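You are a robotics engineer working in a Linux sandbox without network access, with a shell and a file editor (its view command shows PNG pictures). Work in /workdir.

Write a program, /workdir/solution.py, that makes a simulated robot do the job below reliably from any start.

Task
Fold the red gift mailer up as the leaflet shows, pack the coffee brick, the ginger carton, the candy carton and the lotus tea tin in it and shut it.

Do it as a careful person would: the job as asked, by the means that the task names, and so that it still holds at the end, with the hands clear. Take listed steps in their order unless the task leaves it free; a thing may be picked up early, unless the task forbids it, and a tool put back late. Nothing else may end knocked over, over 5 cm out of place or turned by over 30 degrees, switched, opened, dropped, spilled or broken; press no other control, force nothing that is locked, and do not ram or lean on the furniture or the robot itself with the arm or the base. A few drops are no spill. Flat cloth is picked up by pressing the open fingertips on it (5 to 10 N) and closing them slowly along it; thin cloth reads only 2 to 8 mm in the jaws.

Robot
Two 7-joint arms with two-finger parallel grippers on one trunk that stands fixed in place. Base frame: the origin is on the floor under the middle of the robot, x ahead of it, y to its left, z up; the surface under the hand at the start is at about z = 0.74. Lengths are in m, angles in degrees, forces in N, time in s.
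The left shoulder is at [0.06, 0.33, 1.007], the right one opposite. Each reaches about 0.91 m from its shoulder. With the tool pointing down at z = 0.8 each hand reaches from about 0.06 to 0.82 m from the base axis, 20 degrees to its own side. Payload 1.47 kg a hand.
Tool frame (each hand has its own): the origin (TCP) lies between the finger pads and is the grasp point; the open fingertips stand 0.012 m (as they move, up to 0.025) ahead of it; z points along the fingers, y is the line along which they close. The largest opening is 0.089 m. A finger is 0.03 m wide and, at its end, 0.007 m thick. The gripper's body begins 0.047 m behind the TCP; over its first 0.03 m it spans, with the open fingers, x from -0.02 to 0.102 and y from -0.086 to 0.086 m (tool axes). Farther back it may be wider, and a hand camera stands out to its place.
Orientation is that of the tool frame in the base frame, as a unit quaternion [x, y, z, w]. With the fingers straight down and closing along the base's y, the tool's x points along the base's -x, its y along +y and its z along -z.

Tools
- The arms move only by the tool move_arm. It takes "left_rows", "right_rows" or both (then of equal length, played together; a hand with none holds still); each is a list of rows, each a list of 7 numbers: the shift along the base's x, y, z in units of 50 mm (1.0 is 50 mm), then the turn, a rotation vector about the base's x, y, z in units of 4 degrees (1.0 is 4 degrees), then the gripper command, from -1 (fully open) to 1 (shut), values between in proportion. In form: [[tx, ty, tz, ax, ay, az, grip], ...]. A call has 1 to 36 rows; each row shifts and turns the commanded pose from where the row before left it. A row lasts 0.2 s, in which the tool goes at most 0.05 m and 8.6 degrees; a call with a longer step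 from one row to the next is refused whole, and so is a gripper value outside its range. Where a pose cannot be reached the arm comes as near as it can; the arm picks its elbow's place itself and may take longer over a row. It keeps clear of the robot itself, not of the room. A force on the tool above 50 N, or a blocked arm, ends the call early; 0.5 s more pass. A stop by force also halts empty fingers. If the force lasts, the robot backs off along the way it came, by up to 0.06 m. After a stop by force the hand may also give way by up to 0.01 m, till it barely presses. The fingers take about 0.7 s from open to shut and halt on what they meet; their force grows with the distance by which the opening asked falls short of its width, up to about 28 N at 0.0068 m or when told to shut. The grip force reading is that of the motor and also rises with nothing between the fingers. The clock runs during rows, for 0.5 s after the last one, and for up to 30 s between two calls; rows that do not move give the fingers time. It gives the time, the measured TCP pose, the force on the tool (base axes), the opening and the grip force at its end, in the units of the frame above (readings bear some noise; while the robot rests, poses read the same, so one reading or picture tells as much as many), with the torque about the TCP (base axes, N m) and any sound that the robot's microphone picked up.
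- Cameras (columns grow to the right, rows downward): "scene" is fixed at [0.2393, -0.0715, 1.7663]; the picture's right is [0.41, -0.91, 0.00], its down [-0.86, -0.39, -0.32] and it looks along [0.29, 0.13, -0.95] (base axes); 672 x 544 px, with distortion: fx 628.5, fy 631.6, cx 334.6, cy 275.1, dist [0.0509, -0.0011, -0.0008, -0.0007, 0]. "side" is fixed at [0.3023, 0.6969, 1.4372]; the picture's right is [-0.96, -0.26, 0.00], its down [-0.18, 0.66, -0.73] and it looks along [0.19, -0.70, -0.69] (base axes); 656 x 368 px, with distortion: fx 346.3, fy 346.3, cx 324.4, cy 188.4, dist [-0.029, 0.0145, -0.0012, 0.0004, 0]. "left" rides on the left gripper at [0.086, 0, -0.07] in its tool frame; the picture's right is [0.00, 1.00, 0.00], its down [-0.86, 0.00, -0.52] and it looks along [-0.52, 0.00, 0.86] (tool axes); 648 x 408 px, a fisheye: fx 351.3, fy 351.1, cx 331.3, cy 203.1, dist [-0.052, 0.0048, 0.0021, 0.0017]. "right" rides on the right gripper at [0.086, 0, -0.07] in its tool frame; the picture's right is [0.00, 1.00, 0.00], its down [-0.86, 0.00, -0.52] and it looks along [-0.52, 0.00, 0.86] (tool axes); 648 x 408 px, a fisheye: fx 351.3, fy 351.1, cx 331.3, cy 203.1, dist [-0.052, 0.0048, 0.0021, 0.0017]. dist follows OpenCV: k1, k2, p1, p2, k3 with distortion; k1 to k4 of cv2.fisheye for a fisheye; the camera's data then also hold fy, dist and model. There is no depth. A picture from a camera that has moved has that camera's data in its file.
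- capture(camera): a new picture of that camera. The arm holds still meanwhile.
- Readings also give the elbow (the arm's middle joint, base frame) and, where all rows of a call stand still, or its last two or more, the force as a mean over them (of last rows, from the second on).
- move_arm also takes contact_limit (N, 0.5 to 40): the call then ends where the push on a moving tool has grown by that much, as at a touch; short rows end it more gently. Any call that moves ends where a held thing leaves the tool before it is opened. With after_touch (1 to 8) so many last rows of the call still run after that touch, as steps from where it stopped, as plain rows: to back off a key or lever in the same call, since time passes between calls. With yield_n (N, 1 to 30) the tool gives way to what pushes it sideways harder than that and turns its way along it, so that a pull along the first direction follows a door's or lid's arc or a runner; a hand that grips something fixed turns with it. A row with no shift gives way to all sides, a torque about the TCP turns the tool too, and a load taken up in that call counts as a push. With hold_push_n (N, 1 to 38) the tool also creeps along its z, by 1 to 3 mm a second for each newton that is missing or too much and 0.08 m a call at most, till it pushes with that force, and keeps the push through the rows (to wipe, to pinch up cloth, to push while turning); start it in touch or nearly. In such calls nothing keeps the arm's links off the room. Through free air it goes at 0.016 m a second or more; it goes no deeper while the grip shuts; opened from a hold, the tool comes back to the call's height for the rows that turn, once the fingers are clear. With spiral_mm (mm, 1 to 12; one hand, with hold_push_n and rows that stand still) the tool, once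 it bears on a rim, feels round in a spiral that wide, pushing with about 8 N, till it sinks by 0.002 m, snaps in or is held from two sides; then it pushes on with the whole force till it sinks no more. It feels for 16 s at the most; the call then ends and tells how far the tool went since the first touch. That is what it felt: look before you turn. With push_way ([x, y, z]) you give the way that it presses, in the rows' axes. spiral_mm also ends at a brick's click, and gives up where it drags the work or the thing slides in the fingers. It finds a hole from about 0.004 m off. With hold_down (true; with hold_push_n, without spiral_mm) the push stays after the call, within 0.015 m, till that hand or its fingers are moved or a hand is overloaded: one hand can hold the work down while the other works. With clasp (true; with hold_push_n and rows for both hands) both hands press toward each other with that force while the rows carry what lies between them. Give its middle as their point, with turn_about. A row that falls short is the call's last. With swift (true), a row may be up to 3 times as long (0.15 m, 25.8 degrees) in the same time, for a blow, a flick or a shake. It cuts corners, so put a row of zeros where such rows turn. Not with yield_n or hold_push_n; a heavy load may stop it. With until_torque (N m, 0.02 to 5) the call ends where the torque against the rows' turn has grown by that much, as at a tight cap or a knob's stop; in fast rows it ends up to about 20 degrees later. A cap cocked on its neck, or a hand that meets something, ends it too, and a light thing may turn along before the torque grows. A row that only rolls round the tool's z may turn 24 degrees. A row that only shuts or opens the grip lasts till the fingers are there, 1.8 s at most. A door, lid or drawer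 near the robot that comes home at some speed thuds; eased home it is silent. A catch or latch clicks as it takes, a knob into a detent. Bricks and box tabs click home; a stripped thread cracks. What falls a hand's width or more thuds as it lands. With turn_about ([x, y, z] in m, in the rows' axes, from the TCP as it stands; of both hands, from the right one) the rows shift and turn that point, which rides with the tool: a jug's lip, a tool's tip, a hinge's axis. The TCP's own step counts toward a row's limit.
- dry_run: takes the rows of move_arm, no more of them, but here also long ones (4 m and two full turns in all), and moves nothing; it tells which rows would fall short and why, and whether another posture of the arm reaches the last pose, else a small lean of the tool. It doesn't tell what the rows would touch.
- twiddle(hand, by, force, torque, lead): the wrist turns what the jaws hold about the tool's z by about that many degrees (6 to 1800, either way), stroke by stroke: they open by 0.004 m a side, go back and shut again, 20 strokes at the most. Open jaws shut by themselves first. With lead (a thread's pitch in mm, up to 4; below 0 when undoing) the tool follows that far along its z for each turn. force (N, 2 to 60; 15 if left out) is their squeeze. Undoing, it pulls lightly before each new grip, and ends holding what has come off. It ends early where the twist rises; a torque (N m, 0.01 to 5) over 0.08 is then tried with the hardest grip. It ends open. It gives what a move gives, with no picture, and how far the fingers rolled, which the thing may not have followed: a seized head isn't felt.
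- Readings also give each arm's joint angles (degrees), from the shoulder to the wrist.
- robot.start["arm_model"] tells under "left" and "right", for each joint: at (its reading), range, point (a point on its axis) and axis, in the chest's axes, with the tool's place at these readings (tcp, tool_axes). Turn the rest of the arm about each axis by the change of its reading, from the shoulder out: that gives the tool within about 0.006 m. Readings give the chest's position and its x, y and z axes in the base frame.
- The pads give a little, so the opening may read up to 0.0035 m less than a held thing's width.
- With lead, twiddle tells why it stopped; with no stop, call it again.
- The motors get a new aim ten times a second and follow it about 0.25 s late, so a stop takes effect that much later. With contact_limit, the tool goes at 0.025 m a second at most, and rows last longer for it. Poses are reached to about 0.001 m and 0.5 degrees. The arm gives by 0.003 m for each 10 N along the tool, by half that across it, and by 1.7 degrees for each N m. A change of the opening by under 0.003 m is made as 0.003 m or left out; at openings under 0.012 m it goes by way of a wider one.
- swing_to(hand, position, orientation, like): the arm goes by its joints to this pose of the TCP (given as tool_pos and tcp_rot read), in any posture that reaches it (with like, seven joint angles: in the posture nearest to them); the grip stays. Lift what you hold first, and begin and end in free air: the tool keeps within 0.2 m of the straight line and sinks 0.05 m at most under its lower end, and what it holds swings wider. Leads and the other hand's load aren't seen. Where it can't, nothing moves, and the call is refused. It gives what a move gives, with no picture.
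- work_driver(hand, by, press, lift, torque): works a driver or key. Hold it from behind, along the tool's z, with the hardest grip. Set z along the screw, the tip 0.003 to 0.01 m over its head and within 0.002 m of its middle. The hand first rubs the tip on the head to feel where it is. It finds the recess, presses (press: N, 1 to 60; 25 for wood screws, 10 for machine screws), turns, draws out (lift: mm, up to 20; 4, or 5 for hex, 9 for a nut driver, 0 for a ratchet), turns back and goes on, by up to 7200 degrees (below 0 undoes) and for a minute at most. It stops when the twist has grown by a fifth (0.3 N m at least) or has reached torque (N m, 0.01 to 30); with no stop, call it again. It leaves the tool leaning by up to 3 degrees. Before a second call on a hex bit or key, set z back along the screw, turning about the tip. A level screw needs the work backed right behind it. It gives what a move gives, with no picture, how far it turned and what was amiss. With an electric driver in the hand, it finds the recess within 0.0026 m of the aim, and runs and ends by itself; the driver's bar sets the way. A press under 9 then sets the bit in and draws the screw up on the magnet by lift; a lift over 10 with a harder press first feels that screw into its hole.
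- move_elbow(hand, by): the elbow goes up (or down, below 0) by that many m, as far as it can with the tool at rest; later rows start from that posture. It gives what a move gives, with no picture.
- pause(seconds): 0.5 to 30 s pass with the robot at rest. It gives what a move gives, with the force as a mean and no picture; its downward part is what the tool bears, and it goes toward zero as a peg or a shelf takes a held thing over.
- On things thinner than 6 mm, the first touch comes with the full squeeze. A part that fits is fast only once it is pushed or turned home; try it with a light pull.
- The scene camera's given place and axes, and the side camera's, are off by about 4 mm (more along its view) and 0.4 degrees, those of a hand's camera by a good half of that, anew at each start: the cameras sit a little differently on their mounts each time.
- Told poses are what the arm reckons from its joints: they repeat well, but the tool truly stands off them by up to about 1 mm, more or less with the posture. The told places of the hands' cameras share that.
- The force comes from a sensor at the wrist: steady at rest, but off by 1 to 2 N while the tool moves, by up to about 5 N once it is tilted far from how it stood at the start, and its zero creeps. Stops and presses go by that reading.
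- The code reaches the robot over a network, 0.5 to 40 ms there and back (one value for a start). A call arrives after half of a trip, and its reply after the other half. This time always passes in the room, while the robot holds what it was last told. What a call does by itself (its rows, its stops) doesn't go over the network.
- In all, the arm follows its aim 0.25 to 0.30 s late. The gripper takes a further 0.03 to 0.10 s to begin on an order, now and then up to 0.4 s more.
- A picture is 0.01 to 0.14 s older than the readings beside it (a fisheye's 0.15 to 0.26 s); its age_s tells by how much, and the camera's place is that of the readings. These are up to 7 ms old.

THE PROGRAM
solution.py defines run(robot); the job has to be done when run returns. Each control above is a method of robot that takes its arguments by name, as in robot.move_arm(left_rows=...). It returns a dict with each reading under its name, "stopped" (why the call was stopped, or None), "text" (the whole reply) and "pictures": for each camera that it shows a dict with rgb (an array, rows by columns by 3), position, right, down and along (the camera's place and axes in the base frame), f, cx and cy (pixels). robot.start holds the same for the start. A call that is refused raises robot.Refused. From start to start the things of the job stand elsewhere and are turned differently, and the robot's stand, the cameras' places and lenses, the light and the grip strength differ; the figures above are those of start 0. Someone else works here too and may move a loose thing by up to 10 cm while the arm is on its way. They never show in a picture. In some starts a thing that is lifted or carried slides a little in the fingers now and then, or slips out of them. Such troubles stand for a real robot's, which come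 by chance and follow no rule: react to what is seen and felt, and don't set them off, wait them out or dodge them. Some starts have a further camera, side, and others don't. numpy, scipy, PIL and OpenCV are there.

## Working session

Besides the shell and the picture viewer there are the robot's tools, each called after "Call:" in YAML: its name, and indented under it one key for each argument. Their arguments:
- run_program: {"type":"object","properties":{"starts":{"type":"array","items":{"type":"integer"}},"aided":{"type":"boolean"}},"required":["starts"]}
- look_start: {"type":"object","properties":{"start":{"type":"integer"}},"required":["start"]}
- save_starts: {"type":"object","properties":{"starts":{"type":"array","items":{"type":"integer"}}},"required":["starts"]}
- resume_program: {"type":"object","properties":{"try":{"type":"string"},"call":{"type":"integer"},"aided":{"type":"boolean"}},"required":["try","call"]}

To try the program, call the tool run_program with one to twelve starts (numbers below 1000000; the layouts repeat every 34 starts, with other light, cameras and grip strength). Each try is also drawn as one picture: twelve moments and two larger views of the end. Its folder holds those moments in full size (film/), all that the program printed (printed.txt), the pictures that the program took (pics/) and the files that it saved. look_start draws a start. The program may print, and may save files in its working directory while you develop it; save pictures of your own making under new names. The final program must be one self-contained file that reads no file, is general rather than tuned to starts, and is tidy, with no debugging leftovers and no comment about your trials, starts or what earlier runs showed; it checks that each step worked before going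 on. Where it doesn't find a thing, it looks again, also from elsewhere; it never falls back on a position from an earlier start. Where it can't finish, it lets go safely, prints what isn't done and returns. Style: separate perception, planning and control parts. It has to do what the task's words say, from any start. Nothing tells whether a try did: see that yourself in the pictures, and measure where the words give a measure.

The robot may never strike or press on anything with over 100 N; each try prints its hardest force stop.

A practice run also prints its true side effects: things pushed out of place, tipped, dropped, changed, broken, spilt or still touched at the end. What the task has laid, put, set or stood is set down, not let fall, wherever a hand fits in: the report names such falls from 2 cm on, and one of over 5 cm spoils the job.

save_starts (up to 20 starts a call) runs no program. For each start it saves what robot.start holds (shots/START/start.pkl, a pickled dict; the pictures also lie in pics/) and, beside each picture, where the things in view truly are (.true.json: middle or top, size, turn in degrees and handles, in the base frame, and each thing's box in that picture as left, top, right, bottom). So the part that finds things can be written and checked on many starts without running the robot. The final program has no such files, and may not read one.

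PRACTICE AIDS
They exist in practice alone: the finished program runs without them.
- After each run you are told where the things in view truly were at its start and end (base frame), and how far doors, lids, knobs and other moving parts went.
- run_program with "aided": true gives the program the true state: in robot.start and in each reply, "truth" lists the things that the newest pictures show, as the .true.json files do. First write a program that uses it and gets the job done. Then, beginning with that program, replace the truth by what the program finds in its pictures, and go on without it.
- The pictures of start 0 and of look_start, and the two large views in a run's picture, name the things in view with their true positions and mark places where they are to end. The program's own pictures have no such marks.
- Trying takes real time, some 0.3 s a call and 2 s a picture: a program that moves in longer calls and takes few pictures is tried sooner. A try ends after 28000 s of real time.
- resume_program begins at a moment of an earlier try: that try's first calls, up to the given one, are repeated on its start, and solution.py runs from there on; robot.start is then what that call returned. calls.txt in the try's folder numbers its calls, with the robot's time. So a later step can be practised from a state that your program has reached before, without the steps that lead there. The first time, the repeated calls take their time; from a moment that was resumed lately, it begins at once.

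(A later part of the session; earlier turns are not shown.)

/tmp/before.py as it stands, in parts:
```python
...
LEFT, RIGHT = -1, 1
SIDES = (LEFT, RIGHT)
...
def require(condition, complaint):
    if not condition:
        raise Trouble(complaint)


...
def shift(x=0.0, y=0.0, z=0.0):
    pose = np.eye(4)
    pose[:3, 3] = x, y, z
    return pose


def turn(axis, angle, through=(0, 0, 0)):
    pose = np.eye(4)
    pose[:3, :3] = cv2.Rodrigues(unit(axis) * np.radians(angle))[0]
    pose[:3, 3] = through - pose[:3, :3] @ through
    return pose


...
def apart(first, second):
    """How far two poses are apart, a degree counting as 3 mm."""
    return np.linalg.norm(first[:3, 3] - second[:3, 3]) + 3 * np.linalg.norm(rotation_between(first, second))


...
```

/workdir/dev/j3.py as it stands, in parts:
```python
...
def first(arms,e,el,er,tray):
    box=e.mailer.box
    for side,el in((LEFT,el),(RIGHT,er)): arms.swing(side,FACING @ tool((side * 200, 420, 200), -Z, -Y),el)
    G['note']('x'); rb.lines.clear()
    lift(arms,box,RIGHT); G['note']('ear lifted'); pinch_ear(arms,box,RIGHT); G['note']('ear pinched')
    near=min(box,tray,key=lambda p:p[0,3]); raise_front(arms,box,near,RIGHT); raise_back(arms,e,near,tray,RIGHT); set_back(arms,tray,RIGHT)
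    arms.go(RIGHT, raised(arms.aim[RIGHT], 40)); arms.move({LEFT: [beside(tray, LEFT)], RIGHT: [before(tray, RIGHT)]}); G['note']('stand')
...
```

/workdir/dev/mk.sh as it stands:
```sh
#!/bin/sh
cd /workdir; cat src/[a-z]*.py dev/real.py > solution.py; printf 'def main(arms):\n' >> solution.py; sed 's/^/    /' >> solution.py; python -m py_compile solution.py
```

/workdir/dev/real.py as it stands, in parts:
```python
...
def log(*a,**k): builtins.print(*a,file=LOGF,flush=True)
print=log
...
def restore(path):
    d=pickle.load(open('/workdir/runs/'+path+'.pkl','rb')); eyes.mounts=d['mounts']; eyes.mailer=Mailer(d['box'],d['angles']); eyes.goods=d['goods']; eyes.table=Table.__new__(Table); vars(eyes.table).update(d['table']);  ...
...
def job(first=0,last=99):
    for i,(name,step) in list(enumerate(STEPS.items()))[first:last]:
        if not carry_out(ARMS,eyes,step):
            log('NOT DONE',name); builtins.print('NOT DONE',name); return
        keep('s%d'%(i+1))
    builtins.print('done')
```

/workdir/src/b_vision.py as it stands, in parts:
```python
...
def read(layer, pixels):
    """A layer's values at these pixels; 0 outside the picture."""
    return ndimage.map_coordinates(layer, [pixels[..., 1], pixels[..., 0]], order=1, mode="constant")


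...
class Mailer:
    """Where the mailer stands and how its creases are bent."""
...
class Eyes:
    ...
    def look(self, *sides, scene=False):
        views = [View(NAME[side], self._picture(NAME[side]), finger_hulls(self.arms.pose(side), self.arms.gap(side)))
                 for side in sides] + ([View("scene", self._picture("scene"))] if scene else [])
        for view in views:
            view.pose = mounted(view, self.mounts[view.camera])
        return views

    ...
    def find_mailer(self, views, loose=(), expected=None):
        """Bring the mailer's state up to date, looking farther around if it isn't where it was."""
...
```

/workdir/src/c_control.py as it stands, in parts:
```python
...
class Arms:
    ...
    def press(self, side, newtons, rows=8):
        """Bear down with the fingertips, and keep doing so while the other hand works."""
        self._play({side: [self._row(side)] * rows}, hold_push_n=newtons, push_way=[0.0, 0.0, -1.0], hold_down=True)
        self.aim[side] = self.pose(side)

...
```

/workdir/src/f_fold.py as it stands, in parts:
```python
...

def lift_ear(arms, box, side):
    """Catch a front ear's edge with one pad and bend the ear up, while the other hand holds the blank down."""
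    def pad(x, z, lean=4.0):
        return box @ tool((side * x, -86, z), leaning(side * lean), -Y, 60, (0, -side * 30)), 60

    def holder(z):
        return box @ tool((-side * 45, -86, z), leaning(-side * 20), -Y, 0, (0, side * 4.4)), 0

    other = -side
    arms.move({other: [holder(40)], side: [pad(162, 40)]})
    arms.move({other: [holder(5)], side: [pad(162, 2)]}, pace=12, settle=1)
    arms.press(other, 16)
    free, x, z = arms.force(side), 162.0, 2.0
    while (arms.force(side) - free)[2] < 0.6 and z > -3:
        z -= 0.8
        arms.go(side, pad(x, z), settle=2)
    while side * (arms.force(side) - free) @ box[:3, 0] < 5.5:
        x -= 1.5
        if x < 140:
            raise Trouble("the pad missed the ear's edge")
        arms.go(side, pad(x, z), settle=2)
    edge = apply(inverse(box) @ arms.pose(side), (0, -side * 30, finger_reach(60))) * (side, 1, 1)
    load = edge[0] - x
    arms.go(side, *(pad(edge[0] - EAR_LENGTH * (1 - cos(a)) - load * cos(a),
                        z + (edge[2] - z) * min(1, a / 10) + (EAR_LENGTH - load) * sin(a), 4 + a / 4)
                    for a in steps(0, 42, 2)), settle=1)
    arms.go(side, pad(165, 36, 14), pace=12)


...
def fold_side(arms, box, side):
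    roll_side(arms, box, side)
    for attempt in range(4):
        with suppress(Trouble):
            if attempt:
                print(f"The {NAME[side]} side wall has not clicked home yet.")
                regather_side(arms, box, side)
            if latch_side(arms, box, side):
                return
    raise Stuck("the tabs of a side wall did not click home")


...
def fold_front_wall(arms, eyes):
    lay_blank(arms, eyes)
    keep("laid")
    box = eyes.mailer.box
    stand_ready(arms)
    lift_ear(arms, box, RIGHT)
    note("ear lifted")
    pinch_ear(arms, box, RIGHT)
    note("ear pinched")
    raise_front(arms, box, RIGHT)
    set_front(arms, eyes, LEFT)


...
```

```bash
cd /workdir && cat runs/080_start133/log.txt | grep -v '^     l' | cut -c1-200; (echo "LEN,CUT,WHO=20,12,RIGHT"; cat dev/stage_slip.txt) | sh dev/mk.sh
```

```text
   see slope [-15.5  -1.2   0.3  -1.8  -1.2   0.3  -0.1] 318 0.9352941176470588 17
[at wing] t 146.4 ([0.427, -0.001, 0.935], -90.0, 17) F=44 rf=-3
[dropped] t 154.6 ([0.486, 0.003, 0.748], -91.0, 6) F=96 B=39 L=28 rf=-3
Trouble: staged
[trouble] t 156.4 ([0.494, 0.001, 0.746], -91.0, 5) F=104 B=44 L=25 rf=-3
   miss left 162.6 [ 3.7  1.6 -0.5] F 0.2 ["left joints allow a turn about the tool's z of: [170.0, -220.0]"]
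   miss right 165.8 [-3.3  1.9 -1. ] F 2.4 ["right joints allow a turn about the tool's z of: [280.0, -130.0]"]
   miss left 168.1 [ 4.   2.  -0.4] F 0.3 ["left joints allow a turn about the tool's z of: [120.0, -270.0]", "right joints allow a turn about the tool's z of: [290.0, -110.0]"]
   miss right 168.1 [-2.6  1.5 -0.8] F 0.6 ["left joints allow a turn about the tool's z of: [120.0, -270.0]", "right joints allow a turn about the tool's z of: [290.0, -110.0]"]
   miss right 168.8 [-2.7  1.5 -0.8] F 0.6 ["left joints allow a turn about the tool's z of: [120.0, -270.0]", "right joints allow a turn about the tool's z of: [290.0, -110.0]"]
   miss right 171.0 [-3.   2.7 -0.4] F 0.7 ["left joints allow a turn about the tool's z of: [140.0, -280.0]", "right joints allow a turn about the tool's z of: [350.0, -60.0]"]
   see mailer [ 489.1  -30.2 -109.8] err [-1.9 -0.2  0.2] F=80(80) B=18(?) L=8(?) n 493 0.95
[retaken] t 184.6 ([0.49, -0.03, 0.742], -110.0, 0) F=83 B=17 rf=-3
[front over] t 194.9 ([0.491, 0.0, 0.742], -90.0, 0) F=139 B=17 rf=-8 lf=-6
   see slope [-16.9  23.1  -0.2  -2.2  -1.2   0.2   0.3] 256 0.8767123287671232 17
[at wing] t 209.7 ([0.426, 0.0, 0.934], -90.0, 17) F=43 B=17 L=10 rf=-3
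[back up] t 216.6 ([0.499, -0.001, 0.742], -90.0, 0) F=76 B=94 L=15
[back over] t 229.3 ([0.496, 0.001, 0.742], -89.0, 0) L=-29 rf=-3 rb=-6
[released] t 234.3 ([0.487, 0.001, 0.741], -90.0, 0) F=76
   see mailer [485.4   1.8 -89.7] err [-1.6  0.8  0.3] F=76(?) B=76(?) L=-9(?) rf=-2(-3) n 534 0.99
KEPT s2 240.1
```

Call:
resume_program:
  try: "074_start133"
  call: 104
  aided: true

```text
start 133: the program ran to its end; ended at 291 s after 101 calls; force stops 0; side effects: none; picture: runs/081_start133/film.png
truly, at the start (base frame, m): red gift mailer middle [0.525, 0.094, 0.741], turned -87.0 degrees; coffee brick middle [0.708, 0.323, 0.753], turned 153.0 degrees; red gift mailer inside top [0.529, 0.094, 0.743], turned -87.0 degrees; ginger carton middle [0.732, 0.448, 0.752], turned 174.0 degrees; candy carton middle [0.417, -0.236, 0.751], turned -43.0 degrees; lotus tea tin middle [0.708, -0.386, 0.753], turned -97.0 degrees; red gift mailer left inner wall middle [0.515, 0.292, 0.741], turned to 0.0 degrees (shut 90.0, open 0.0); red gift mailer left wall top middle [0.516, 0.26, 0.741], turned to 0.0 degrees (shut 90.0, open 0.0); red gift mailer left back ear middle [0.607, 0.225, 0.741], turned to 0.0 degrees (shut 90.0, open 0.0); red gift mailer left outer wall middle [0.518, 0.227, 0.741], turned to -0.0 degrees (shut 90.0, open 0.0); red gift mailer left lid wing middle [0.698, 0.217, 0.741], turned to 0.0 degrees (shut 90.0, open 0.0); red gift mailer left front ear middle [0.43, 0.216, 0.741], turned to -0.0 degrees (shut 90.0, open 0.0); red gift mailer right inner wall middle [0.535, -0.104, 0.741], turned to 0.0 degrees (shut 90.0, open 0.0); red gift mailer right front ear middle [0.442, -0.037, 0.741], turned to -0.0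 degrees (shut 90.0, open 0.0); red gift mailer back wall middle [0.615, 0.099, 0.741], turned to -0.0 degrees (shut 90.0, open 0.0); red gift mailer right wall top middle [0.533, -0.072, 0.741], turned to 0.0 degrees (shut 90.0, open 0.0)
truly, at the end (base frame, m): red gift mailer middle [0.489, 0.004, 0.741], turned -89.0 degrees; coffee brick middle [0.708, 0.323, 0.753], turned 153.0 degrees; red gift mailer inside top [0.493, 0.004, 0.743], turned -89.0 degrees; ginger carton middle [0.732, 0.448, 0.752], turned 174.0 degrees; candy carton middle [0.39, -0.306, 0.751], turned -90.0 degrees; lotus tea tin middle [0.708, -0.386, 0.753], turned -97.0 degrees; red gift mailer left lid wing middle [0.584, 0.119, 0.854], turned to -0.1 degrees (shut 90.0, open 0.0); red gift mailer right front ear middle [0.422, -0.124, 0.768], turned to -3.3 degrees (shut 90.0, open 0.0); red gift mailer right lid wing middle [0.587, -0.108, 0.855], turned to 1.5 degrees (shut 90.0, open 0.0); red gift mailer right inner wall middle [0.493, -0.194, 0.744], turned to 1.0 degrees (shut 90.0, open 0.0); red gift mailer right wall top middle [0.492, -0.162, 0.742], turned to 0.9 degrees (shut 90.0, open 0.0); red gift mailer left inner wall middle [0.486, 0.202, 0.742], turned to 0.2 degrees (shut 90.0, open 0.0); red gift mailer left front ear middle [0.419, 0.129, 0.769], turned to -1.2 degrees (shut 90.0, open 0.0); red gift mailer left back ear middle [0.553, 0.132, 0.769], turned to -1.1 degrees (shut 90.0, open 0.0); red gift mailer right outer wall middle [0.492, -0.129, 0.742], turned to 0.7 degrees (shut 90.0, open 0.0); red gift mailer left wall top middle [0.486, 0.17, 0.742], turned to 0.3 degrees (shut 90.0, open 0.0)
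truly, parts that move: red gift mailer left inner wall turns from 90 (shut) to 0 (open) degrees: 0 at the start, -0.1 to 0.3 on the way, 0.2 at the end; red gift mailer left wall top turns from 90 (shut) to 0 (open) degrees: 0 at the start, 0 to 0.3 on the way, 0.3 at the end; red gift mailer left back ear turns from 90 (shut) to 0 (open) degrees: 0 at the start, -1.1 to 1.1 on the way, -1.1 at the end; red gift mailer left outer wall turns from 90 (shut) to 0 (open) degrees: -0 at the start, -1 to 0.2 on the way, 0.2 at the end; red gift mailer left lid wing turns from 90 (shut) to 0 (open) degrees: 0 at the start, -0.1 to 0 on the way, -0.1 at the end; red gift mailer left front ear turns from 90 (shut) to 0 (open) degrees: -0 at the start, -2.6 to -0 on the way, -1.2 at the end; red gift mailer right inner wall turns from 90 (shut) to 0 (open) degrees: 0 at the start, 0 to 1 on the way, 1 at the end; red gift mailer right front ear turns from 90 (shut) to 0 (open) degrees: -0 at the start, -3.4 to -0 on the way, -3.3 at the end
done
```

```bash
cd /workdir && cat runs/081_start133/log.txt | grep -v '^     l' | cut -c1-200; cat src/f_pack.py src/g_lid.py
```

```text
   see slope [-16.2  -0.7   0.2  -1.5  -1.5   0.3   0.1] 315 0.9347181008902077 17
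[at wing] t 146.5 ([0.427, -0.001, 0.934], -90.0, 17) F=44 rf=-3
   miss right 151.4 [ 6.4 -3.9  3.5] F 9.1 ["left joints allow a turn about the tool's z of: [160.0, -220.0]", "right joints allow a turn about the tool's z of: [280.0, -120.0]"]
[dropped] t 155.3 ([0.501, -0.001, 0.753], -90.0, 8) F=90 B=6 rf=-3
Trouble: staged
[trouble] t 157.1 ([0.501, -0.001, 0.753], -90.0, 8) F=90 B=6 rf=-3
   >> 160.2 stopped in row 8 (left hand): the force on the tool changed by as much as was asked; the commanded pose now lies on the row's line, as far along as the tool got
   see mailer [502.4  -0.4 -90. ] err [-1.6  0.6  0. ] F=84(80) B=4(?) L=3(?) n 394 0.80
[retaken] t 186.6 ([0.502, -0.001, 0.747], -90.0, 5) F=83 B=5 rf=-3
[front over] t 196.3 ([0.509, 0.0, 0.746], -90.0, 4) F=136 B=5 rf=-3 lf=-2
   >> 207.2 stopped in row 12 (left hand): the held thing left the tool; the commanded pose is now the measured one
Trouble: the blank slipped out of the fingers
[trouble] t 208.4 ([0.443, -0.006, 0.746], -93.0, 4) F=64 B=4 rf=-3
   see mailer [442.3  -6.  -93.1] err [-0.7 -0.  -0.1] F=69(?) B=1(?) L=10(?) n 522 0.91
[retaken] t 232.5 ([0.439, -0.005, 0.746], -93.0, 4) F=69 B=4 rf=-3
[front over] t 242.3 ([0.449, 0.001, 0.745], -90.0, 3) F=136 B=4 rf=-3 lf=-3
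   see slope [-10.7  -1.6  -0.2  -6.1  -0.1   0.3   0.2] 150 0.6276150627615062 20
[at wing] t 257.1 ([0.421, 0.001, 0.94], -90.0, 20) F=40 B=4 L=11 rf=-3
[back up] t 264.0 ([0.499, 0.0, 0.746], -90.0, 4) F=72 B=96 L=19 rf=-3 rw=2
[back over] t 276.9 ([0.498, 0.004, 0.742], -87.0, 0) L=-32 rf=-3 rb=-13 rw=3
   miss right 278.5 [-0.7  2.4  6.4] F 7.2 ["right joints allow a turn about the tool's z of: [310.0, -110.0]"]
[released] t 281.8 ([0.489, 0.004, 0.741], -89.0, 0) F=75
   see mailer [487.7   4.2 -88.8] err [-1.3  0.2  0.2] F=75(?) B=78(?) L=-11(?) rf=-2(-3) n 504 0.97
KEPT s2 290.7


# ======================================================================================
# Planning: packing
# ======================================================================================

# Where the goods go on the mailer's floor, in an order that leaves the fingers room.
SLOTS = {
    "coffee brick": (-34.5, -24.5),
    "candy carton": (48.5, -17.5),
    "ginger carton": (38.5, 30.5),
    "lotus tea tin": (-48.0, 29.5),
}


def slot(box, name):
    return box @ shift(*SLOTS[name], CARD)


def in_slot(box, grip, side):
    """The tool pose that holds one of the goods in its slot."""
    direction = 180 + 90 * side if grip.name == "candy carton" else 0
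    return slot(box, grip.name) @ turn(Z, direction - grip.direction) @ grip.pose


def look_inside(arms, eyes, name, side):
    """Look into the mailer for one of the goods; tells whether it can stay as it lies."""
    box, last = eyes.mailer.box, eyes.goods[name]
    stand = box @ tool((side * 100, -20, 175), leaning(side * 35), -side * X)
    arms.go(side, (halfway(arms.aim[side], stand, side), 0), stand, settle=1)
    views = eyes.look(side)
    note("put " + name, [NAME[side]]); inbox()
    eyes.goods[name] = slot(box, name)
    if eyes.sees_packed(name, views):
        return True
    if eyes.find_goods(name, views, box):
        return False
    if eyes.sees_inside(name, views):
        return True
    eyes.goods[name] = last
    arms.go(side, raised(stand, 90))
    recover(arms, eyes, name, side)
    return False


def try_packing(arms, eyes, name, side):
    """Take one of the goods round the lid and set it in its slot; tells whether it is packed."""
    def outside(pose):
        x, y, z = apply(inverse(box), pose[:3, 3])
        return moved_to(pose, apply(box, (side * max(side * x, 290), -30 if inside else min(y, 120), z)))

    box, inside = eyes.mailer.box, eyes.mailer.contains(eyes.goods[name][:3, 3])
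    gate = box @ tool((side * 300, -60, 160), -Z, side * -0.5 * X - Y)
    arms.go(side, halfway(arms.aim[side], gate, side))
    arms.stand({side: gate})
    grip = take(arms, eyes, packing_grips(name), side)
    if grip is None:
        if park(arms, eyes, name, ground_needed(TRAY, TRAY)):
            return False
        require(inside, f"no grip fits the {name}")
        return True
    start = arms.aim[side]
    gate = moved_to(in_slot(box, grip, side), apply(box, (side * 270, -50, start[2, 3] - TABLE)))
    height = carrying_height(eyes, name, start, outside(start), gate)
    way = [raised(pose, height) for pose in (start, outside(start), halfway(outside(start), gate, side), gate)]
    gate = raised(gate, max(height, OVER_GOODS))
    if carry(arms, eyes, grip, side, *way, gate):
        slide = slide_in_hand(eyes.look(side), name, arms.pose(side), inverse(grip.pose))
        inhand(grip, side)
        box = eyes.find_mailer(eyes.look(-side, scene=True), {"lid": 4}).box
        goal = shift(*-slide * unit(in_slot(box, grip, side)[:3, 0] * (1, 1, 0))) @ in_slot(box, grip, side)
        above = raised(goal, OVER_WALL - CARD)
        if carry(arms, eyes, grip, side, raised(gate, above[2, 3] - gate[2, 3]), above, raised(goal, 30)):
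            set_down(arms, grip, side, goal, grip.width + 6)
            eyes.goods[name] = slot(box, name)
    if inside or distance_to(eyes.goods[name][None, :3, 3], box, (2 * SIDE_X, 2 * WALL_Y, WALL_HEIGHT)) < 50:
        return look_inside(arms, eyes, name, side)
    recover(arms, eyes, name, side)
    return False


def pack(arms, eyes, name):
    for _ in range(6):
        side = side_of(eyes.goods[name])
        packed = try_packing(arms, eyes, name, side)
        above, watch = raised(arms.aim[side], 40), before(eyes.mailer.box, side)
        arms.go(side, above, halfway(above, watch, side), watch)
        if packed:
            return
    raise Trouble(f"the {name} could not be packed")


# ======================================================================================
# Planning: shutting the lid
# ======================================================================================

BACK = 89.0
TIPPED = 44.0


def abreast(box, side):
    """A hand's place for looking across the mailer's top from low down."""
    return box @ tool((side * 220, -90, 80), leaning(side * 40), -Y)


def on_flap(box, flap, lid, angle=0.0):
    return box @ folded(flap, {flap: angle, "back": BACK, "lid": lid})


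def on_wing(box, side, lid, wing=0.0):
    pinch = tool((side * (WING_X + 22), LID_Y + 62, MID), (-side * sin(40), -cos(40), 0), -side * X, CARD)
    return on_flap(box, ("wing", side), lid, wing) @ pinch


def on_tuck(box, side, lid, tuck=0.0):
    pinch = tool((side * 64, TUCK_Y + 21, MID), (-side * sin(70), -cos(70), 0), -Y, CARD)
    return on_flap(box, "tuck", lid, tuck) @ pinch


def pinch_flaps(arms, grips):
    arms.move({side: [(backed(grip, 65), 40)] for side, grip in grips.items()})
    arms.move({side: [grip] for side, grip in grips.items()}, pace=25)
    arms.pinch(grips, "a flap of the lid")


def bend_tuck(arms, box, lid, side):
    """Give the tuck flap a lasting bend while the other hand holds the lid by its wing."""
    other = -side
    pinch_flaps(arms, {other: on_wing(box, other, lid)})
    outside = box @ tool((side * 330, 20, 280), -Z, Y)
    arms.stand({side: outside}, ELBOW_UP)
    arms.go(side, backed(on_tuck(box, side, lid), 150))
    pinch_flaps(arms, {side: on_tuck(box, side, lid)})
    note("tuck pinched")
    arms.go(side, *(on_tuck(box, side, lid, angle) for angle in steps(0, 112, 8)))
    arms.wait(4)
    note("tuck over")
    arms.go(side, *(on_tuck(box, side, lid, angle) for angle in steps(112, 64, 8)))
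    leave(arms, side)
    arms.go(side, backed(arms.aim[side], 80))
    arms.stand({side: outside})
    arms.stand({side: beside(box, side)}, ELBOW_LOW)
    note("tuck left")


def enter_wings(arms, box, lid, side):
    """Fold both wings in and tip the lid until they run inside the side walls."""
    pinch_flaps(arms, {side: on_wing(box, side, lid)})
    note("wings pinched")
    arms.move({hand: [on_wing(box, hand, lid, angle) for angle in steps(0, 92, 8)] for hand in SIDES})
    note("wings in")
    arms.move({hand: [on_wing(box, hand, angle, 92) for angle in steps(lid, TIPPED, 6)] for hand in SIDES})
    require(all(map(arms.holds, SIDES)), "a wing left the fingers")
    note("lid tipped", ['side', 'scene'])


def on_lid(box, lid, clear=0.0, out=76.0):
    """Both fingertips over the lid's face, this far out from its crease."""
    spot = apply(folded("lid", {"back": BACK, "lid": lid}), (0, LID_Y + out, -clear))
    return box @ tool(spot, leaning(0, np.interp(lid, (66, 88), (10, 0))), Y, 50, (-15, 0))


def enter_tuck(arms, box, side):
    """One hand leaves its wing to press the lid down; then the other steers the tuck flap in behind the front wall."""
    def guide(lid, tuck, along=38.0):
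        spot = apply(folded("tuck", {"back": BACK, "lid": lid, "tuck": tuck}), (0, TUCK_Y + along, 0))
        return box @ tool(spot + (0, -5, -4), leaning(0, -42), side * X)

    def moved(pose, *by):
        return shift(*box[:3, :3] @ by) @ pose

    def leave_wing(hand):
        arms.grip({hand: 24})
        clear = backed(arms.aim[hand], 56)
        arms.go(hand, clear, moved(clear, hand * 45, 0, 0), box @ tool((hand * 160, -30, 130), leaning(-hand * 10, -55), Y),
                box @ tool((hand * 195, -5, 170), leaning(-hand * 15, -20), Y))

    other = -side
    aside = box @ tool((other * 185, -20, 170), leaning(0, -20), side * X)
    leave_wing(side)
    above = on_lid(box, TIPPED, 30)
    arms.go(side, (moved(above, side * 130, 0, 40), 50), moved(above, 0, 0, 30), above)
    arms.go(side, on_lid(box, TIPPED, 6), on_lid(box, TIPPED + 3), pace=10)
    note("presser on", ['side', 'scene'])
    leave_wing(other)
    arms.go(other, (aside, 0))
    arms.move({side: [on_lid(box, angle) for angle in steps(TIPPED + 3, 57, 3)],
               other: [moved(guide(54, 40), other * 90, -20, 20)]})
    arms.go(other, moved(guide(54, 40), 0, -10, 0))
    note("lid half", ['side', 'scene'])
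    arms.go(other, *(guide(54, angle) for angle in steps(40, 120, 8)), pace=20)
    note("tuck pushed", ['side', 'scene'])
    arms.move({side: [on_lid(box, angle) for angle in (60, 64, 68, 72, 76)],
               other: [guide(*place) for place in ((57, 120), (60, 120), (63, 119), (66, 117, 35), (69, 113, 30))]})
    note("tuck in", ['side', 'scene'])
    arms.go(other, moved(arms.aim[other], 0, -25, 5), moved(arms.aim[other], other * 110, -25, 40), aside)
    note("guide off", ['side', 'scene'])


def tuck_flaps_in(arms, eyes):
    arms.stand({side: beside(eyes.mailer.box, side) for side in SIDES}, ELBOW_LOW)
    mailer = eyes.find_mailer(eyes.look(*SIDES, scene=True), {"lid": 6, "tuck": 6, ("wing", LEFT): 6, ("wing", RIGHT): 6})
    box, lid = mailer.box, mailer.angles["lid"]
    require(lid < 15, "the lid does not stand open")
    bend_tuck(arms, box, lid, RIGHT)
    enter_wings(arms, box, lid, RIGHT)
    enter_tuck(arms, box, RIGHT)
    mailer.angles.update({"lid": 75, "tuck": 90, ("wing", LEFT): 90, ("wing", RIGHT): 90})


def press_lid_shut(arms, eyes):
    box, side = eyes.mailer.box, RIGHT
    above = on_lid(box, 74)
    if apart(arms.aim[side], above) > 40:
        arms.go(side, (halfway(arms.aim[side], raised(above, 110), side), 50), raised(above, 110), above)
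    met = arms.feel({side: on_lid(box, 91)}, 14)
    log("feel", met, apply(inverse(box), arms.pose(side)[:3, 3]))
    note("pressed", ['side', 'scene'])
    arms.go(side, raised(arms.aim[side], 15), shift(-26) @ raised(arms.aim[side], 15))
    arms.feel({side: on_lid(box, 90, -7, 102)}, 10)
    log("feel", apply(inverse(box), arms.pose(side)[:3, 3]))
    arms.wait(4)
    note("pressed front", ['side', 'scene'])
    arms.go(side, on_lid(box, 90, 70, 102))
    arms.move({hand: [halfway(arms.aim[hand], before(box, hand), hand)] for hand in SIDES})
    arms.stand({hand: before(box, hand) for hand in SIDES})
    arms.move({hand: [abreast(box, hand)] for hand in SIDES}, settle=1)
    views = eyes.look(*SIDES, scene=True)
    arms.move({hand: [before(box, hand)] for hand in SIDES})
    mailer = eyes.find_mailer(views, {"lid": 6}, {"lid": 85})
    note("shut", ['side', 'scene'])
    require(likeliest(views, mailer, "lid", (90, 87, 84, 80, 70, 50)) > 85, "the lid is not down")
    require(likeliest(views, mailer, "tuck", (90, 60, 30)) == 90, "the tuck flap is not in")
```

```bash
cd /workdir && cat src/d_goods.py src/e_blank.py; grep -il "moved\|no longer" runs/*/log.txt runs/*/printed.txt | head -20
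```

```text
# ======================================================================================
# Planning: moving the goods
# ======================================================================================

SHOULDER = {side: np.array([60.0, -side * 330.0, 1007.0]) for side in SIDES}
GRIP_HEIGHT, ABOVE_FLAT = 12.0, 31.5
HOVER, OVER_TABLE, OVER_GOODS, OVER_WALL = 75.0, 12.0, 42.0, 75.0
LEAFLET_LEAN = 0.35


def side_of(place):
    return LEFT if place[1, 3] > 0 else RIGHT


def stretch(pose, side):
    """The distance from the shoulder to the wrist."""
    return np.linalg.norm(apply(pose, (0, 0, -247)) - SHOULDER[side])


def hand_points(pose, gap):
    """Points on the outside of a hand: fingers, linkage, camera and body."""
    tip = finger_reach(gap)
    blocks = ((-15, 15, gap / 2, gap / 2 + 13, tip - 38, tip), (-14, 14, 0, gap / 2 + 45, -72, tip - 50),
              (70, 103, 0, 16, -97, -63), (-55, 45, 0, 45, -220, -80))
    return apply(pose, [(x, side * y, z) for x0, x1, y0, y1, z0, z1 in blocks
                        for x in np.linspace(x0, x1, 3) for y in (y0, y1) for z in (z0, z1) for side in SIDES])


def distance_to(points, place, size):
    """How far the nearest of the points is from a block that stands at a place."""
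    local = np.abs(apply(inverse(place), points) - (0, 0, size[2] / 2)) - np.divide(size, 2)
    return np.linalg.norm(np.maximum(local, 0), axis=-1).min()


def leaflet_clearance(table, points):
    return np.min(table.from_leaflet(points) + LEAFLET_LEAN * (points[:, 2] - TABLE))


class Grip:
    """A way to hold one of the goods: the closing direction and the hand's lean in the thing's own frame."""

    def __init__(self, name, direction, lean, height=GRIP_HEIGHT):
        self.name, self.direction, self.lean = name, direction, lean
        self.width = GOODS[name][1 if direction % 180 else 0]
        self.opening = min(FULL_GAP, self.width + (24 if height < ABOVE_FLAT else 36))
        self.pose = turn(Z, direction) @ tool((0, 0, height + max(0, lean - 20) / 8), leaning(0, lean), -Y, self.width)

    def is_held(self, arms, side):
        return arms.holds(side, self.width - 1)

    def margin(self, eyes, place, side):
        """The room that the hand has to spare at a place, below 0 if it can't go there."""
        pose = place @ self.pose
        if not -10 <= bearing(pose, side) < 230:
            return -np.inf
        points = hand_points(pose, self.opening)
        rooms = [distance_to(points, eyes.goods[name], GOODS[name]) - 4 for name in eyes.goods if name != self.name]
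        rooms += [eyes.mailer.clearance(points) - 2, leaflet_clearance(eyes.table, points) - 15]
        return min(*rooms, 700 - stretch(pose, side), 15)


def any_grips(name):
    directions = range(0, 360, 30 if name == "lotus tea tin" else 90)
    return [Grip(name, direction, lean) for direction in directions for lean in (0, -12, 12, -25, 25, 40)]


def packing_grips(name):
    if name == "candy carton":
        return [Grip(name, direction, 0) for direction in (90, 270)]
    return [Grip(name, direction, -12) for direction in range(0, 360, 30 if name == "lotus tea tin" else 180)]


def best_grip(eyes, grips, side):
    """The grip with most room, narrow and upright if possible; None if none fits."""
    place = eyes.goods[grips[0].name]
    margins = {grip: grip.margin(eyes, place, side) for grip in grips}
    return max((grip for grip in grips if margins[grip] >= 0), default=None,
               key=lambda grip: margins[grip] - 0.2 * (grip.width + abs(grip.lean))
               - 0.02 * abs(bearing(place @ grip.pose, side) - 60))


def halfway(start, goal, side):
    """The pose midway between two others, with the wrist turning the way that its joint allows."""
    twist = turn(Z, -side * (bearing(goal, side) - bearing(start, side)) / 2)
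    return blend(moved_to(twist @ start, start[:3, 3]), moved_to(inverse(twist) @ goal, goal[:3, 3]), 0.5)


def take(arms, eyes, grips, side):
    """Look at one of the goods from above and grip it; None if none of these grips fits."""
    name = grips[0].name
    for _ in range(8):
        grip = best_grip(eyes, grips, side)
        if grip is None:
            return None
        hover = raised(eyes.goods[name] @ grip.pose, HOVER)
        arms.go(side, (halfway(arms.aim[side], hover, side), grip.opening), hover, settle=1)
        views = eyes.look(side)
        if not (eyes.confirm_goods(name, views) or eyes.find_goods(name, views, eyes.goods[name])):
            print(f"The {name} is not where it was.")
            arms.go(side, raised(hover, 170))
            recover(arms, eyes, name, side)
            continue
        place = min((eyes.goods[name] @ turn(Z, angle) for angle in (0, 180)),
                    key=lambda place: apart(place @ grip.pose, hover))
        eyes.goods[name], pose = place, place @ grip.pose
        if apart(raised(pose, HOVER), hover) > 25 or grip.margin(eyes, place, side) < -3:
            continue
        arms.go(side, (raised(pose, 24), grip.opening), pace=25, settle=1)
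        if not arms.feel({side: pose}, 4):
            arms.grip({side: grip.width - 6})
            note("gripped " + name, [NAME[side]])
            if grip.is_held(arms, side):
                return grip
            arms.grip({side: grip.opening})
        arms.go(side, raised(pose, HOVER))
    raise Trouble(f"the {name} could not be gripped")


def seek_goods(arms, eyes, name, side):
    """Look for one of the goods from above where it last was, then from all over the table."""
    last = eyes.goods.get(name)
    stands = [] if last is None else [(side, min(last[0, 3], 620), last[1, 3], last)]
    for hand, x, y, near in stands + [(hand, x, -hand * 380, None) for hand in (side, -side) for x in (400, 600)]:
        views = []
        for ahead, direction in ((-40, -X), (0, hand * Y - X), (0, hand * Y)):
            stand = tool((x + ahead, y, TABLE + 260), -Z, direction, FULL_GAP)
            arms.go(hand, (halfway(arms.aim[hand], stand, hand), FULL_GAP), stand, settle=1)
            views += eyes.look(hand)
            if eyes.find_goods(name, views, near):
                return
    raise Trouble(f"the {name} was not found")


def carrying_height(eyes, name, *poses):
    """How high one of the goods has to be carried along a way to clear what lies on it."""
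    corners = [(*pose[:2, 3], TABLE) for pose in poses]
    way = np.concatenate([np.linspace(start, end, 30) for start, end in zip(corners, corners[1:])])
    crosses = any(distance_to(way, place, GOODS[other]) < 62 for other, place in eyes.goods.items() if other != name)
    return OVER_WALL if eyes.mailer.contains(way[0]) and eyes.mailer.angles else OVER_GOODS if crosses else OVER_TABLE


def carry(arms, eyes, grip, side, *path):
    """Take one of the goods along a path; tells whether it stayed in the fingers."""
    with suppress(Slipped):
        arms.go(side, *path, pace=30, settle=1, carrying=True)
        if grip.is_held(arms, side):
            return True
    print(f"The {grip.name} slipped out of the fingers.")
    eyes.goods[grip.name] = on_table(*arms.aim[side][:2, 3], 0)
    arms.grip({side: grip.width + 6})
    arms.go(side, raised(arms.aim[side], 90))
    return False


def set_down(arms, grip, side, pose, opening):
    """Lower a held thing until it stands and let go of it; where it catches on the way, try a little to each side."""
    def lower(goal):
        arms.feel({side: raised(goal, -28)}, 3)
        log("set down at", apply(inverse(pose), arms.pose(side)[:3, 3]), arms.force(side))
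        return arms.pose(side)[2, 3] - goal[2, 3] if grip.is_held(arms, side) else 0.0

    height = lower(pose)
    for aside in (-4 * Y, 4 * X, -4 * X, 4 * Y, 0 * X):
        if height < 11:
            break
        arms.go(side, raised(arms.aim[side], 8), raised(shift(*aside) @ pose, height + 8), pace=8, settle=1)
        height = lower(shift(*aside) @ pose)
    require(height < 30, f"there is no room to set the {grip.name} down")
    arms.grip({side: opening})
    arms.go(side, raised(arms.aim[side], 28), pace=15)
    arms.go(side, raised(pose, HOVER + 15))


def free_spots(eyes, name, side, taken):
    """Places for one of the goods that are clear of the taken ground and the other things, the handiest first."""
    good = (ndimage.distance_transform_edt(~taken) * CELL > 58) & (eyes.table.inland > 50) & (eyes.table.room > 80)
    good &= np.linalg.norm((GRID - SHOULDER[side])[..., :2], axis=2) < 660
    good &= (GRID[..., 0] > 300) & (side * GRID[..., 1] < 0)
    for other, place in eyes.goods.items():
        good &= (np.linalg.norm(GRID - place[:3, 3], axis=2) > 115) | (other == name)
    spots = GRID[good]
    effort = np.linalg.norm(spots - eyes.goods[name][:3, 3], axis=1)
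    effort += 0.5 * np.linalg.norm(spots - (480, -side * 300, TABLE), axis=1)
    return spots[np.argsort(effort)]


def put_aside(arms, eyes, grip, side, taken):
    """Carry a gripped thing to free ground and set it down as it will lie in the mailer; tells whether it got there."""
    name, start = grip.name, eyes.goods[grip.name]
    yaws = [90 - grip.direction] if name == "lotus tea tin" else [-90, 90]
    places = (on_table(*spot[:2], yaw) for spot in free_spots(eyes, name, side, taken) for yaw in yaws + [yaws[0] + 180])
    goal = next((place for place in places if grip.margin(eyes, place, side) > 8
                 and any(later.margin(eyes, place, side) > 8 for later in packing_grips(name))), start)
    height = carrying_height(eyes, name, start, goal)
    here, there = raised(start @ grip.pose, height), raised(goal @ grip.pose, height)
    if not carry(arms, eyes, grip, side, here, halfway(here, there, side), there, raised(goal @ grip.pose, 8)):
        return False
    set_down(arms, grip, side, goal @ grip.pose, grip.opening)
    eyes.goods[name] = goal
    return True


def park(arms, eyes, name, taken):
    """Move one of the goods off the taken ground; tells whether a grip fitted."""
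    side = side_of(eyes.goods[name])
    grip = take(arms, eyes, any_grips(name), side)
    if grip and not put_aside(arms, eyes, grip, side, taken):
        recover(arms, eyes, name, side)
    return grip is not None


def spot_heap(arms, eyes, name, side):
    """Look straight down on a thing that may lie any way up; None if it isn't near its last place."""
    heap = eyes.goods[name]
    for aside in (50, -46):
        if heap is not None:
            stand = tool((min(heap[0, 3], 660), heap[1, 3] + side * aside, TABLE + 260), -Z, side * Y, FULL_GAP)
            arms.go(side, (halfway(arms.aim[side], stand, side), FULL_GAP), stand, settle=1)
            heap = search_heap(*eyes.look(side), name, heap, eyes.table)
    return heap


def take_heap(arms, eyes, name, side):
    """Shut the fingers just above the height of flat goods; the grip, if a thing sticks up there."""
    for directions in ((90, 270), (0, 180)):
        grip = best_grip(eyes, [Grip(name, direction, 0, ABOVE_FLAT) for direction in directions], side)
        if grip is None:
            continue
        pose = eyes.goods[name] @ grip.pose
        above = raised(pose, 50)
        arms.go(side, (halfway(arms.aim[side], above, side), grip.opening), above, settle=1)
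        blocked = arms.feel({side: pose}, 4)
        if not blocked:
            arms.grip({side: 0})
            note("probed " + name, [NAME[side]])
            if arms.gap(side) > 12:
                grip.width = arms.gap(side) + 1
                return grip
        arms.go(side, above)
        if not blocked:
            break
    return None


def tip_over(arms, place, grip, side):
    """Lay a thing that stands on its edge flat, with a rising push of one pad."""
    _, height, thickness = GOODS[grip.name]

    def pad(x, z):
        return place @ turn(Z, grip.direction) @ tool((x, 0, z), -Z, -Y, 80, (0, -40)), 80

    back = thickness / 2
    arms.go(side, pad(back + 8, height + 20), pad(back + 8, height - 18), settle=1)
    arms.go(side, pad(back, height - 16), pad(back - 8, height - 9), pad(-back - 6, height - 4), pace=4, settle=3)
    arms.go(side, pad(-back, height + 60))


def recover(arms, eyes, name, side):
    """Find one of the goods that slipped or was moved, and lay it flat if it stands on its edge or on another."""
    for _ in range(5):
        heap = spot_heap(arms, eyes, name, side)
        if heap is None:
            seek_goods(arms, eyes, name, side)
            side = side_of(eyes.goods[name])
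            continue
        eyes.goods[name] = heap
        grip = take_heap(arms, eyes, name, side)
        if grip is None:
            return seek_goods(arms, eyes, name, side)
        on_edge = grip.width < GOODS[name][2] + 8
        if put_aside(arms, eyes, grip, side, ground_needed(eyes.mailer.box, eyes.mailer.box)) and on_edge:
            tip_over(arms, eyes.goods[name], grip, side)


# ======================================================================================
# Planning: making room and laying the blank straight
# ======================================================================================

FACING = on_table(0, 0, -90)
PIVOT = np.array([0.0, 45.0, 0.0])
TURNING_RADIUS = 253.0
NEAREST = 420.0
TRAY = on_table(500, 0, -90)
PACKING = on_table(535, 0, -90)


def overview(side):
    return FACING @ tool((side * 260, 420, 370), leaning(0, 10), -Y, FULL_GAP)


def survey(arms, eyes):
    """Look over the whole table with both hands from three heights."""
    arms.move({side: [(overview(side), FULL_GAP)] for side in SIDES})
    arms.stand({side: overview(side) for side in SIDES})
    views = eyes.look(*SIDES, scene=True)
    for stand in (lambda side: tool((side * 240, 520, 300), leaning(side * 28), -side * X, FULL_GAP),
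                  lambda side: tool((side * 170, 480, 240), -Z, (side * 0.35, -0.94, 0), FULL_GAP)):
        arms.move({side: [FACING @ stand(side)] for side in SIDES}, settle=1)
        views += eyes.look(*SIDES)
    eyes.read_table(views)
    for name in GOODS:
        if name not in eyes.goods:
            seek_goods(arms, eyes, name, RIGHT)


def working_place(table):
    """Where the blank lies straight before the robot, on the table and free to turn past the leaflet."""
    edge = GRID[np.argmax(table.from_edge(GRID[:, 0] * (1, 0, 1)) > 0), 0, 0]
    x = max(edge + 135, NEAREST)
    while x > edge and table.from_leaflet(apply(on_table(x, 0, -90), PIVOT[None]))[0] < TURNING_RADIUS + 15:
        x -= CELL
    return on_table(x, 0, -90)


def next_stroke(box, goal):
    """Where one stroke takes the blank: first to the goal's turning point, then round it."""
    pivot = apply(goal, PIVOT)
    angle = wrap(yaw_of(goal) - yaw_of(box))
    angle *= 1 / np.ceil(abs(angle) / 62 + 1e-9) if np.linalg.norm(apply(box, PIVOT) - pivot) < 35 else 0
    return on_table(*pivot[:2], yaw_of(box) + angle) @ shift(*-PIVOT)


def between(box, goal, share):
    return blend(box @ shift(*PIVOT), goal @ shift(*PIVOT), share) @ shift(*-PIVOT)


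def ground_needed(box, goal):
    """The cells that the blank sweeps on its way to the goal, and those where the hands work low."""
    ground = np.zeros(GRID.shape[:2], np.uint8)

    def cover_with(corners):
        cv2.fillPoly(ground, [np.round(cells_of(corners)[:, ::-1]).astype(np.int32)], 1)

    while apart(box, goal) > 1:
        stroke = next_stroke(box, goal)
        for share in np.linspace(0, 1, 12):
            for face in MAILER_FACES[::2]:
                cover_with(apply(between(box, stroke, share), face.border))
        box = stroke
    for frame, half, near, far in ((goal, 245, -120, 290), (TRAY, 245, -120, 125), (TRAY, 360, -50, 15)):
        cover_with(apply(frame, [(-half, near, 0), (half, near, 0), (half, far, 0), (-half, far, 0)]))
    return ground > 0


def in_the_way(eyes, name, ground):
    cells = GRID[ground]
    return distance_to(cells, eyes.goods[name], GOODS[name]) < 12


def clear_ground(arms, eyes, ground):
    """Park the goods that lie on ground which is needed."""
    for _ in range(3):
        for name in GOODS:
            if name in eyes.goods and in_the_way(eyes, name, ground):
                side = side_of(eyes.goods[name])
                park(arms, eyes, name, ground)
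                arms.go(side, raised(arms.aim[side], 60))
    if any(in_the_way(eyes, name, ground) for name in eyes.goods):
        raise Trouble("the goods could not be moved out of the way")


def slide_blank(arms, eyes, goal):
    """Press two fingertips on the blank and draw it one stroke toward the goal."""
    def fingers(places, z):
        middle = yaw_of(between(box, stroke, 0.5))
        return {side: [(on_table(*apply(place, PIVOT)[:2], yaw_of(place) - middle - 90)
                        @ tool((side * 125, 0, z), leaning(side * 8), (-side * 0.5, -0.87, 0)), 0) for place in places]
                for side in SIDES}

    box = eyes.mailer.box
    stroke = next_stroke(box, goal)
    arms.grip(dict.fromkeys(SIDES, 0))
    arms.stand({side: path[0][0] for side, path in fingers([box], 170).items()})
    box = eyes.find_mailer(eyes.look(*SIDES, scene=True)).box
    if apart(box, goal) < 16:
        return True
    stroke = next_stroke(box, goal)
    arms.move(fingers([box], 12))
    arms.move(fingers([box], CARD - 1.5), pace=6, settle=1)
    note("pressing", ["scene"])
    way = [between(box, stroke, share) for share in steps(0, 1.1, 0.1)]
    arms.move(fingers(way, CARD - 1.5), pace=14, spin_pace=5, settle=1)
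    note("drawn", ["scene"])
    arms.move(fingers([between(box, stroke, 1.1)], 40))
    eyes.mailer = Mailer(stroke)
    return False


def lay_blank(arms, eyes):
    for side in sorted(SIDES, key=lambda side: side * arms.pose(side)[1, 3], reverse=True):
        for posture in (ELBOW_UP, ELBOW_OUT):
            arms.swing(side, FACING @ tool((side * 300, 520, 350), -Z, -side * X), posture)
    survey(arms, eyes)
    goal = working_place(eyes.table)
    log("goal", goal[:2, 3])
    clear_ground(arms, eyes, ground_needed(eyes.mailer.box, goal))
    if not any(slide_blank(arms, eyes, goal) for _ in range(16)):
        raise Trouble("the blank could not be laid straight")
    survey(arms, eyes)
runs/053_start17/printed.txt
runs/053_start7/printed.txt
```

```bash
cd /workdir && sed -i 's/for attempt in range(3):\n        try:\n            if attempt and/X/' src/h_job.py && python - <<'EOF'
import glob,re,os
import numpy as np
seen=set()
for f in sorted(glob.glob('runs/*/log.txt')):
    last={}; 
    for l in open(f,errors='ignore'):
        m=re.match(r'\s+see (coffee brick|ginger carton|candy carton|lotus tea tin|blank|mailer) \[\s*([-\d.]+)\s+([-\d.]+)\s+([-\d.]+)\s*\] err \[\s*([-\d.]+)\s+([-\d.]+)',l)
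        if m:
            n=m[1].replace('blank','mailer'); p=np.array([float(m[2])-float(m[5]),float(m[3])-float(m[6])])
            if n in last and np.linalg.norm(p-last[n])>12: print(f.split('/')[1],n,last[n].round(),p.round())
            last[n]=p
        elif l.startswith('[gripped'):
            last.pop(l[9:l.index(']')],None)
        elif l.startswith('[') : last.pop('mailer',None)
EOF
grep -i "moved" runs/053_start17/printed.txt | head -3
```

```text
061_start60 candy carton [ 390. -320.] [ 436. -292.]
070_start54 ginger carton [496. 428.] [519.  37.]
TROUBLE the goods could not be moved out of the way
```

```bash
cd /workdir && git status >/dev/null 2>&1; sed -n 18,36p src/h_job.py
```

```text
def carry_out(arms, eyes, step):
    """Do a step, starting it anew from a fresh look if it goes wrong; tells whether it got done."""
    for attempt in range(3):
        try:
            if attempt and eyes.mailer and eyes.mailer.angles:
                arms.move({side: [halfway(arms.aim[side], before(eyes.mailer.box, side), side)] for side in SIDES})
                look_over(arms, eyes, WALLS)
            step(arms, eyes)
            return True
        except (Trouble, arms.robot.Refused) as trouble:
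            print("Trouble:", trouble)
            note("trouble", ["side", "scene"])
            arms.withdraw()
            if isinstance(trouble, Stuck):
                break
    return False
```

```bash
cd /workdir && python - <<'EOF'
p='src/h_job.py'; s=open(p).read(); s=s.replace("for attempt in range(3):","for attempt in range(4):"); open(p,'w').write(s)
p='src/f_fold.py'; s=open(p).read()
s=s.replace('def lift_ear(arms, box, side):','def lift_ear(arms, eyes, box, side):')
s=s.replace('''    arms.press(other, 16)
''','''    arms.press(other, 16)
    require(apart(eyes.find_mailer(eyes.look(*SIDES, scene=True)).box, box) < 14, "the blank is not where it was")
''')
s=s.replace('    lift_ear(arms, box, RIGHT)','    lift_ear(arms, eyes, box, RIGHT)')
open(p,'w').write(s)
EOF
grep -n "68.9\|69\.\|70\." runs/074_start133/calls.txt
sh dev/mk.sh <<'EOF'
restore('074_start133/laid')
global lay_blank
_lay=lay_blank; first=[1]
def lay(arms,eyes):
    if first: first.pop(); eyes.mailer=Mailer(shift(-40,60)@eyes.mailer.box@turn(Z,6))
    else: _lay(arms,eyes)
lay_blank=lay
job(0,1)
EOF
```

```text
60:60 68.9 s move_arm
61:61 68.9 s capture
62:62 69.0 s capture
124:124 170.3 s move_arm
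```

Call:
resume_program:
  try: "074_start133"
  call: 62
  aided: true

```text
start 133: the program ran to its end; ended at 197 s after 98 calls; force stops 0; side effects: tet box front is still touched; picture: runs/082_start133/film.png
truly, at the start (base frame, m): red gift mailer middle [0.525, 0.094, 0.741], turned -87.0 degrees; coffee brick middle [0.708, 0.323, 0.753], turned 153.0 degrees; red gift mailer inside top [0.529, 0.094, 0.743], turned -87.0 degrees; ginger carton middle [0.732, 0.448, 0.752], turned 174.0 degrees; candy carton middle [0.417, -0.236, 0.751], turned -43.0 degrees; lotus tea tin middle [0.708, -0.386, 0.753], turned -97.0 degrees; red gift mailer left inner wall middle [0.515, 0.292, 0.741], turned to 0.0 degrees (shut 90.0, open 0.0); red gift mailer left wall top middle [0.516, 0.26, 0.741], turned to 0.0 degrees (shut 90.0, open 0.0); red gift mailer left back ear middle [0.607, 0.225, 0.741], turned to 0.0 degrees (shut 90.0, open 0.0); red gift mailer left outer wall middle [0.518, 0.227, 0.741], turned to -0.0 degrees (shut 90.0, open 0.0); red gift mailer left lid wing middle [0.698, 0.217, 0.741], turned to 0.0 degrees (shut 90.0, open 0.0); red gift mailer left front ear middle [0.43, 0.216, 0.741], turned to -0.0 degrees (shut 90.0, open 0.0); red gift mailer right inner wall middle [0.535, -0.104, 0.741], turned to 0.0 degrees (shut 90.0, open 0.0); red gift mailer right front ear middle [0.442, -0.037, 0.741], turned to -0.0 degrees (shut 90.0, open 0.0); red gift mailer back wall middle [0.615, 0.099, 0.741], turned to -0.0 degrees (shut 90.0, open 0.0); red gift mailer right wall top middle [0.533, -0.072, 0.741], turned to 0.0 degrees (shut 90.0, open 0.0)
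truly, at the end (base frame, m): red gift mailer middle [0.482, -0.002, 0.742], turned -90.0 degrees; coffee brick middle [0.708, 0.323, 0.753], turned 153.0 degrees; red gift mailer inside top [0.486, -0.002, 0.743], turned -90.0 degrees; ginger carton middle [0.732, 0.448, 0.752], turned 174.0 degrees; candy carton middle [0.39, -0.306, 0.751], turned -90.0 degrees; lotus tea tin middle [0.708, -0.386, 0.753], turned -97.0 degrees; red gift mailer front wall middle [0.419, -0.002, 0.771], turned to 83.8 degrees (shut 90.0, open 0.0); red gift mailer left front ear middle [0.419, 0.125, 0.77], turned to -1.0 degrees (shut 90.0, open 0.0); red gift mailer right inner wall middle [0.482, -0.2, 0.742], turned to -0.0 degrees (shut 90.0, open 0.0); red gift mailer left outer wall middle [0.483, 0.131, 0.742], turned to 0.1 degrees (shut 90.0, open 0.0); red gift mailer right wall top middle [0.482, -0.167, 0.742], turned to 0.1 degrees (shut 90.0, open 0.0); red gift mailer right front ear middle [0.417, -0.128, 0.769], turned to -3.7 degrees (shut 90.0, open 0.0); red gift mailer right outer wall middle [0.482, -0.135, 0.742], turned to 0.1 degrees (shut 90.0, open 0.0); red gift mailer left wall top middle [0.483, 0.164, 0.742], turned to 0.1 degrees (shut 90.0, open 0.0); red gift mailer back wall middle [0.573, -0.002, 0.742], turned to 0.0 degrees (shut 90.0, open 0.0); red gift mailer right back ear middle [0.571, -0.129, 0.742], turned to 0.1 degrees (shut 90.0, open 0.0)
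truly, parts that move: red gift mailer left inner wall turns from 90 (shut) to 0 (open) degrees: 0 at the start, 0 to 0 on the way, 0 at the end; red gift mailer left wall top turns from 90 (shut) to 0 (open) degrees: 0 at the start, 0 to 0.1 on the way, 0.1 at the end; red gift mailer left back ear turns from 90 (shut) to 0 (open) degrees: 0 at the start, 0 to 0.1 on the way, 0.1 at the end; red gift mailer left outer wall turns from 90 (shut) to 0 (open) degrees: -0 at the start, -0 to 0.1 on the way, 0.1 at the end; red gift mailer left lid wing turns from 90 (shut) to 0 (open) degrees: 0 at the start, 0 to 0 on the way, 0 at the end; red gift mailer left front ear turns from 90 (shut) to 0 (open) degrees: -0 at the start, -6.7 to -0 on the way, -1 at the end; red gift mailer right inner wall turns from 90 (shut) to 0 (open) degrees: 0 at the start, 0 to 0 on the way, -0 at the end; red gift mailer right front ear turns from 90 (shut) to 0 (open) degrees: -0 at the start, -30.7 to 54.9 on the way, -3.7 at the end
done
```

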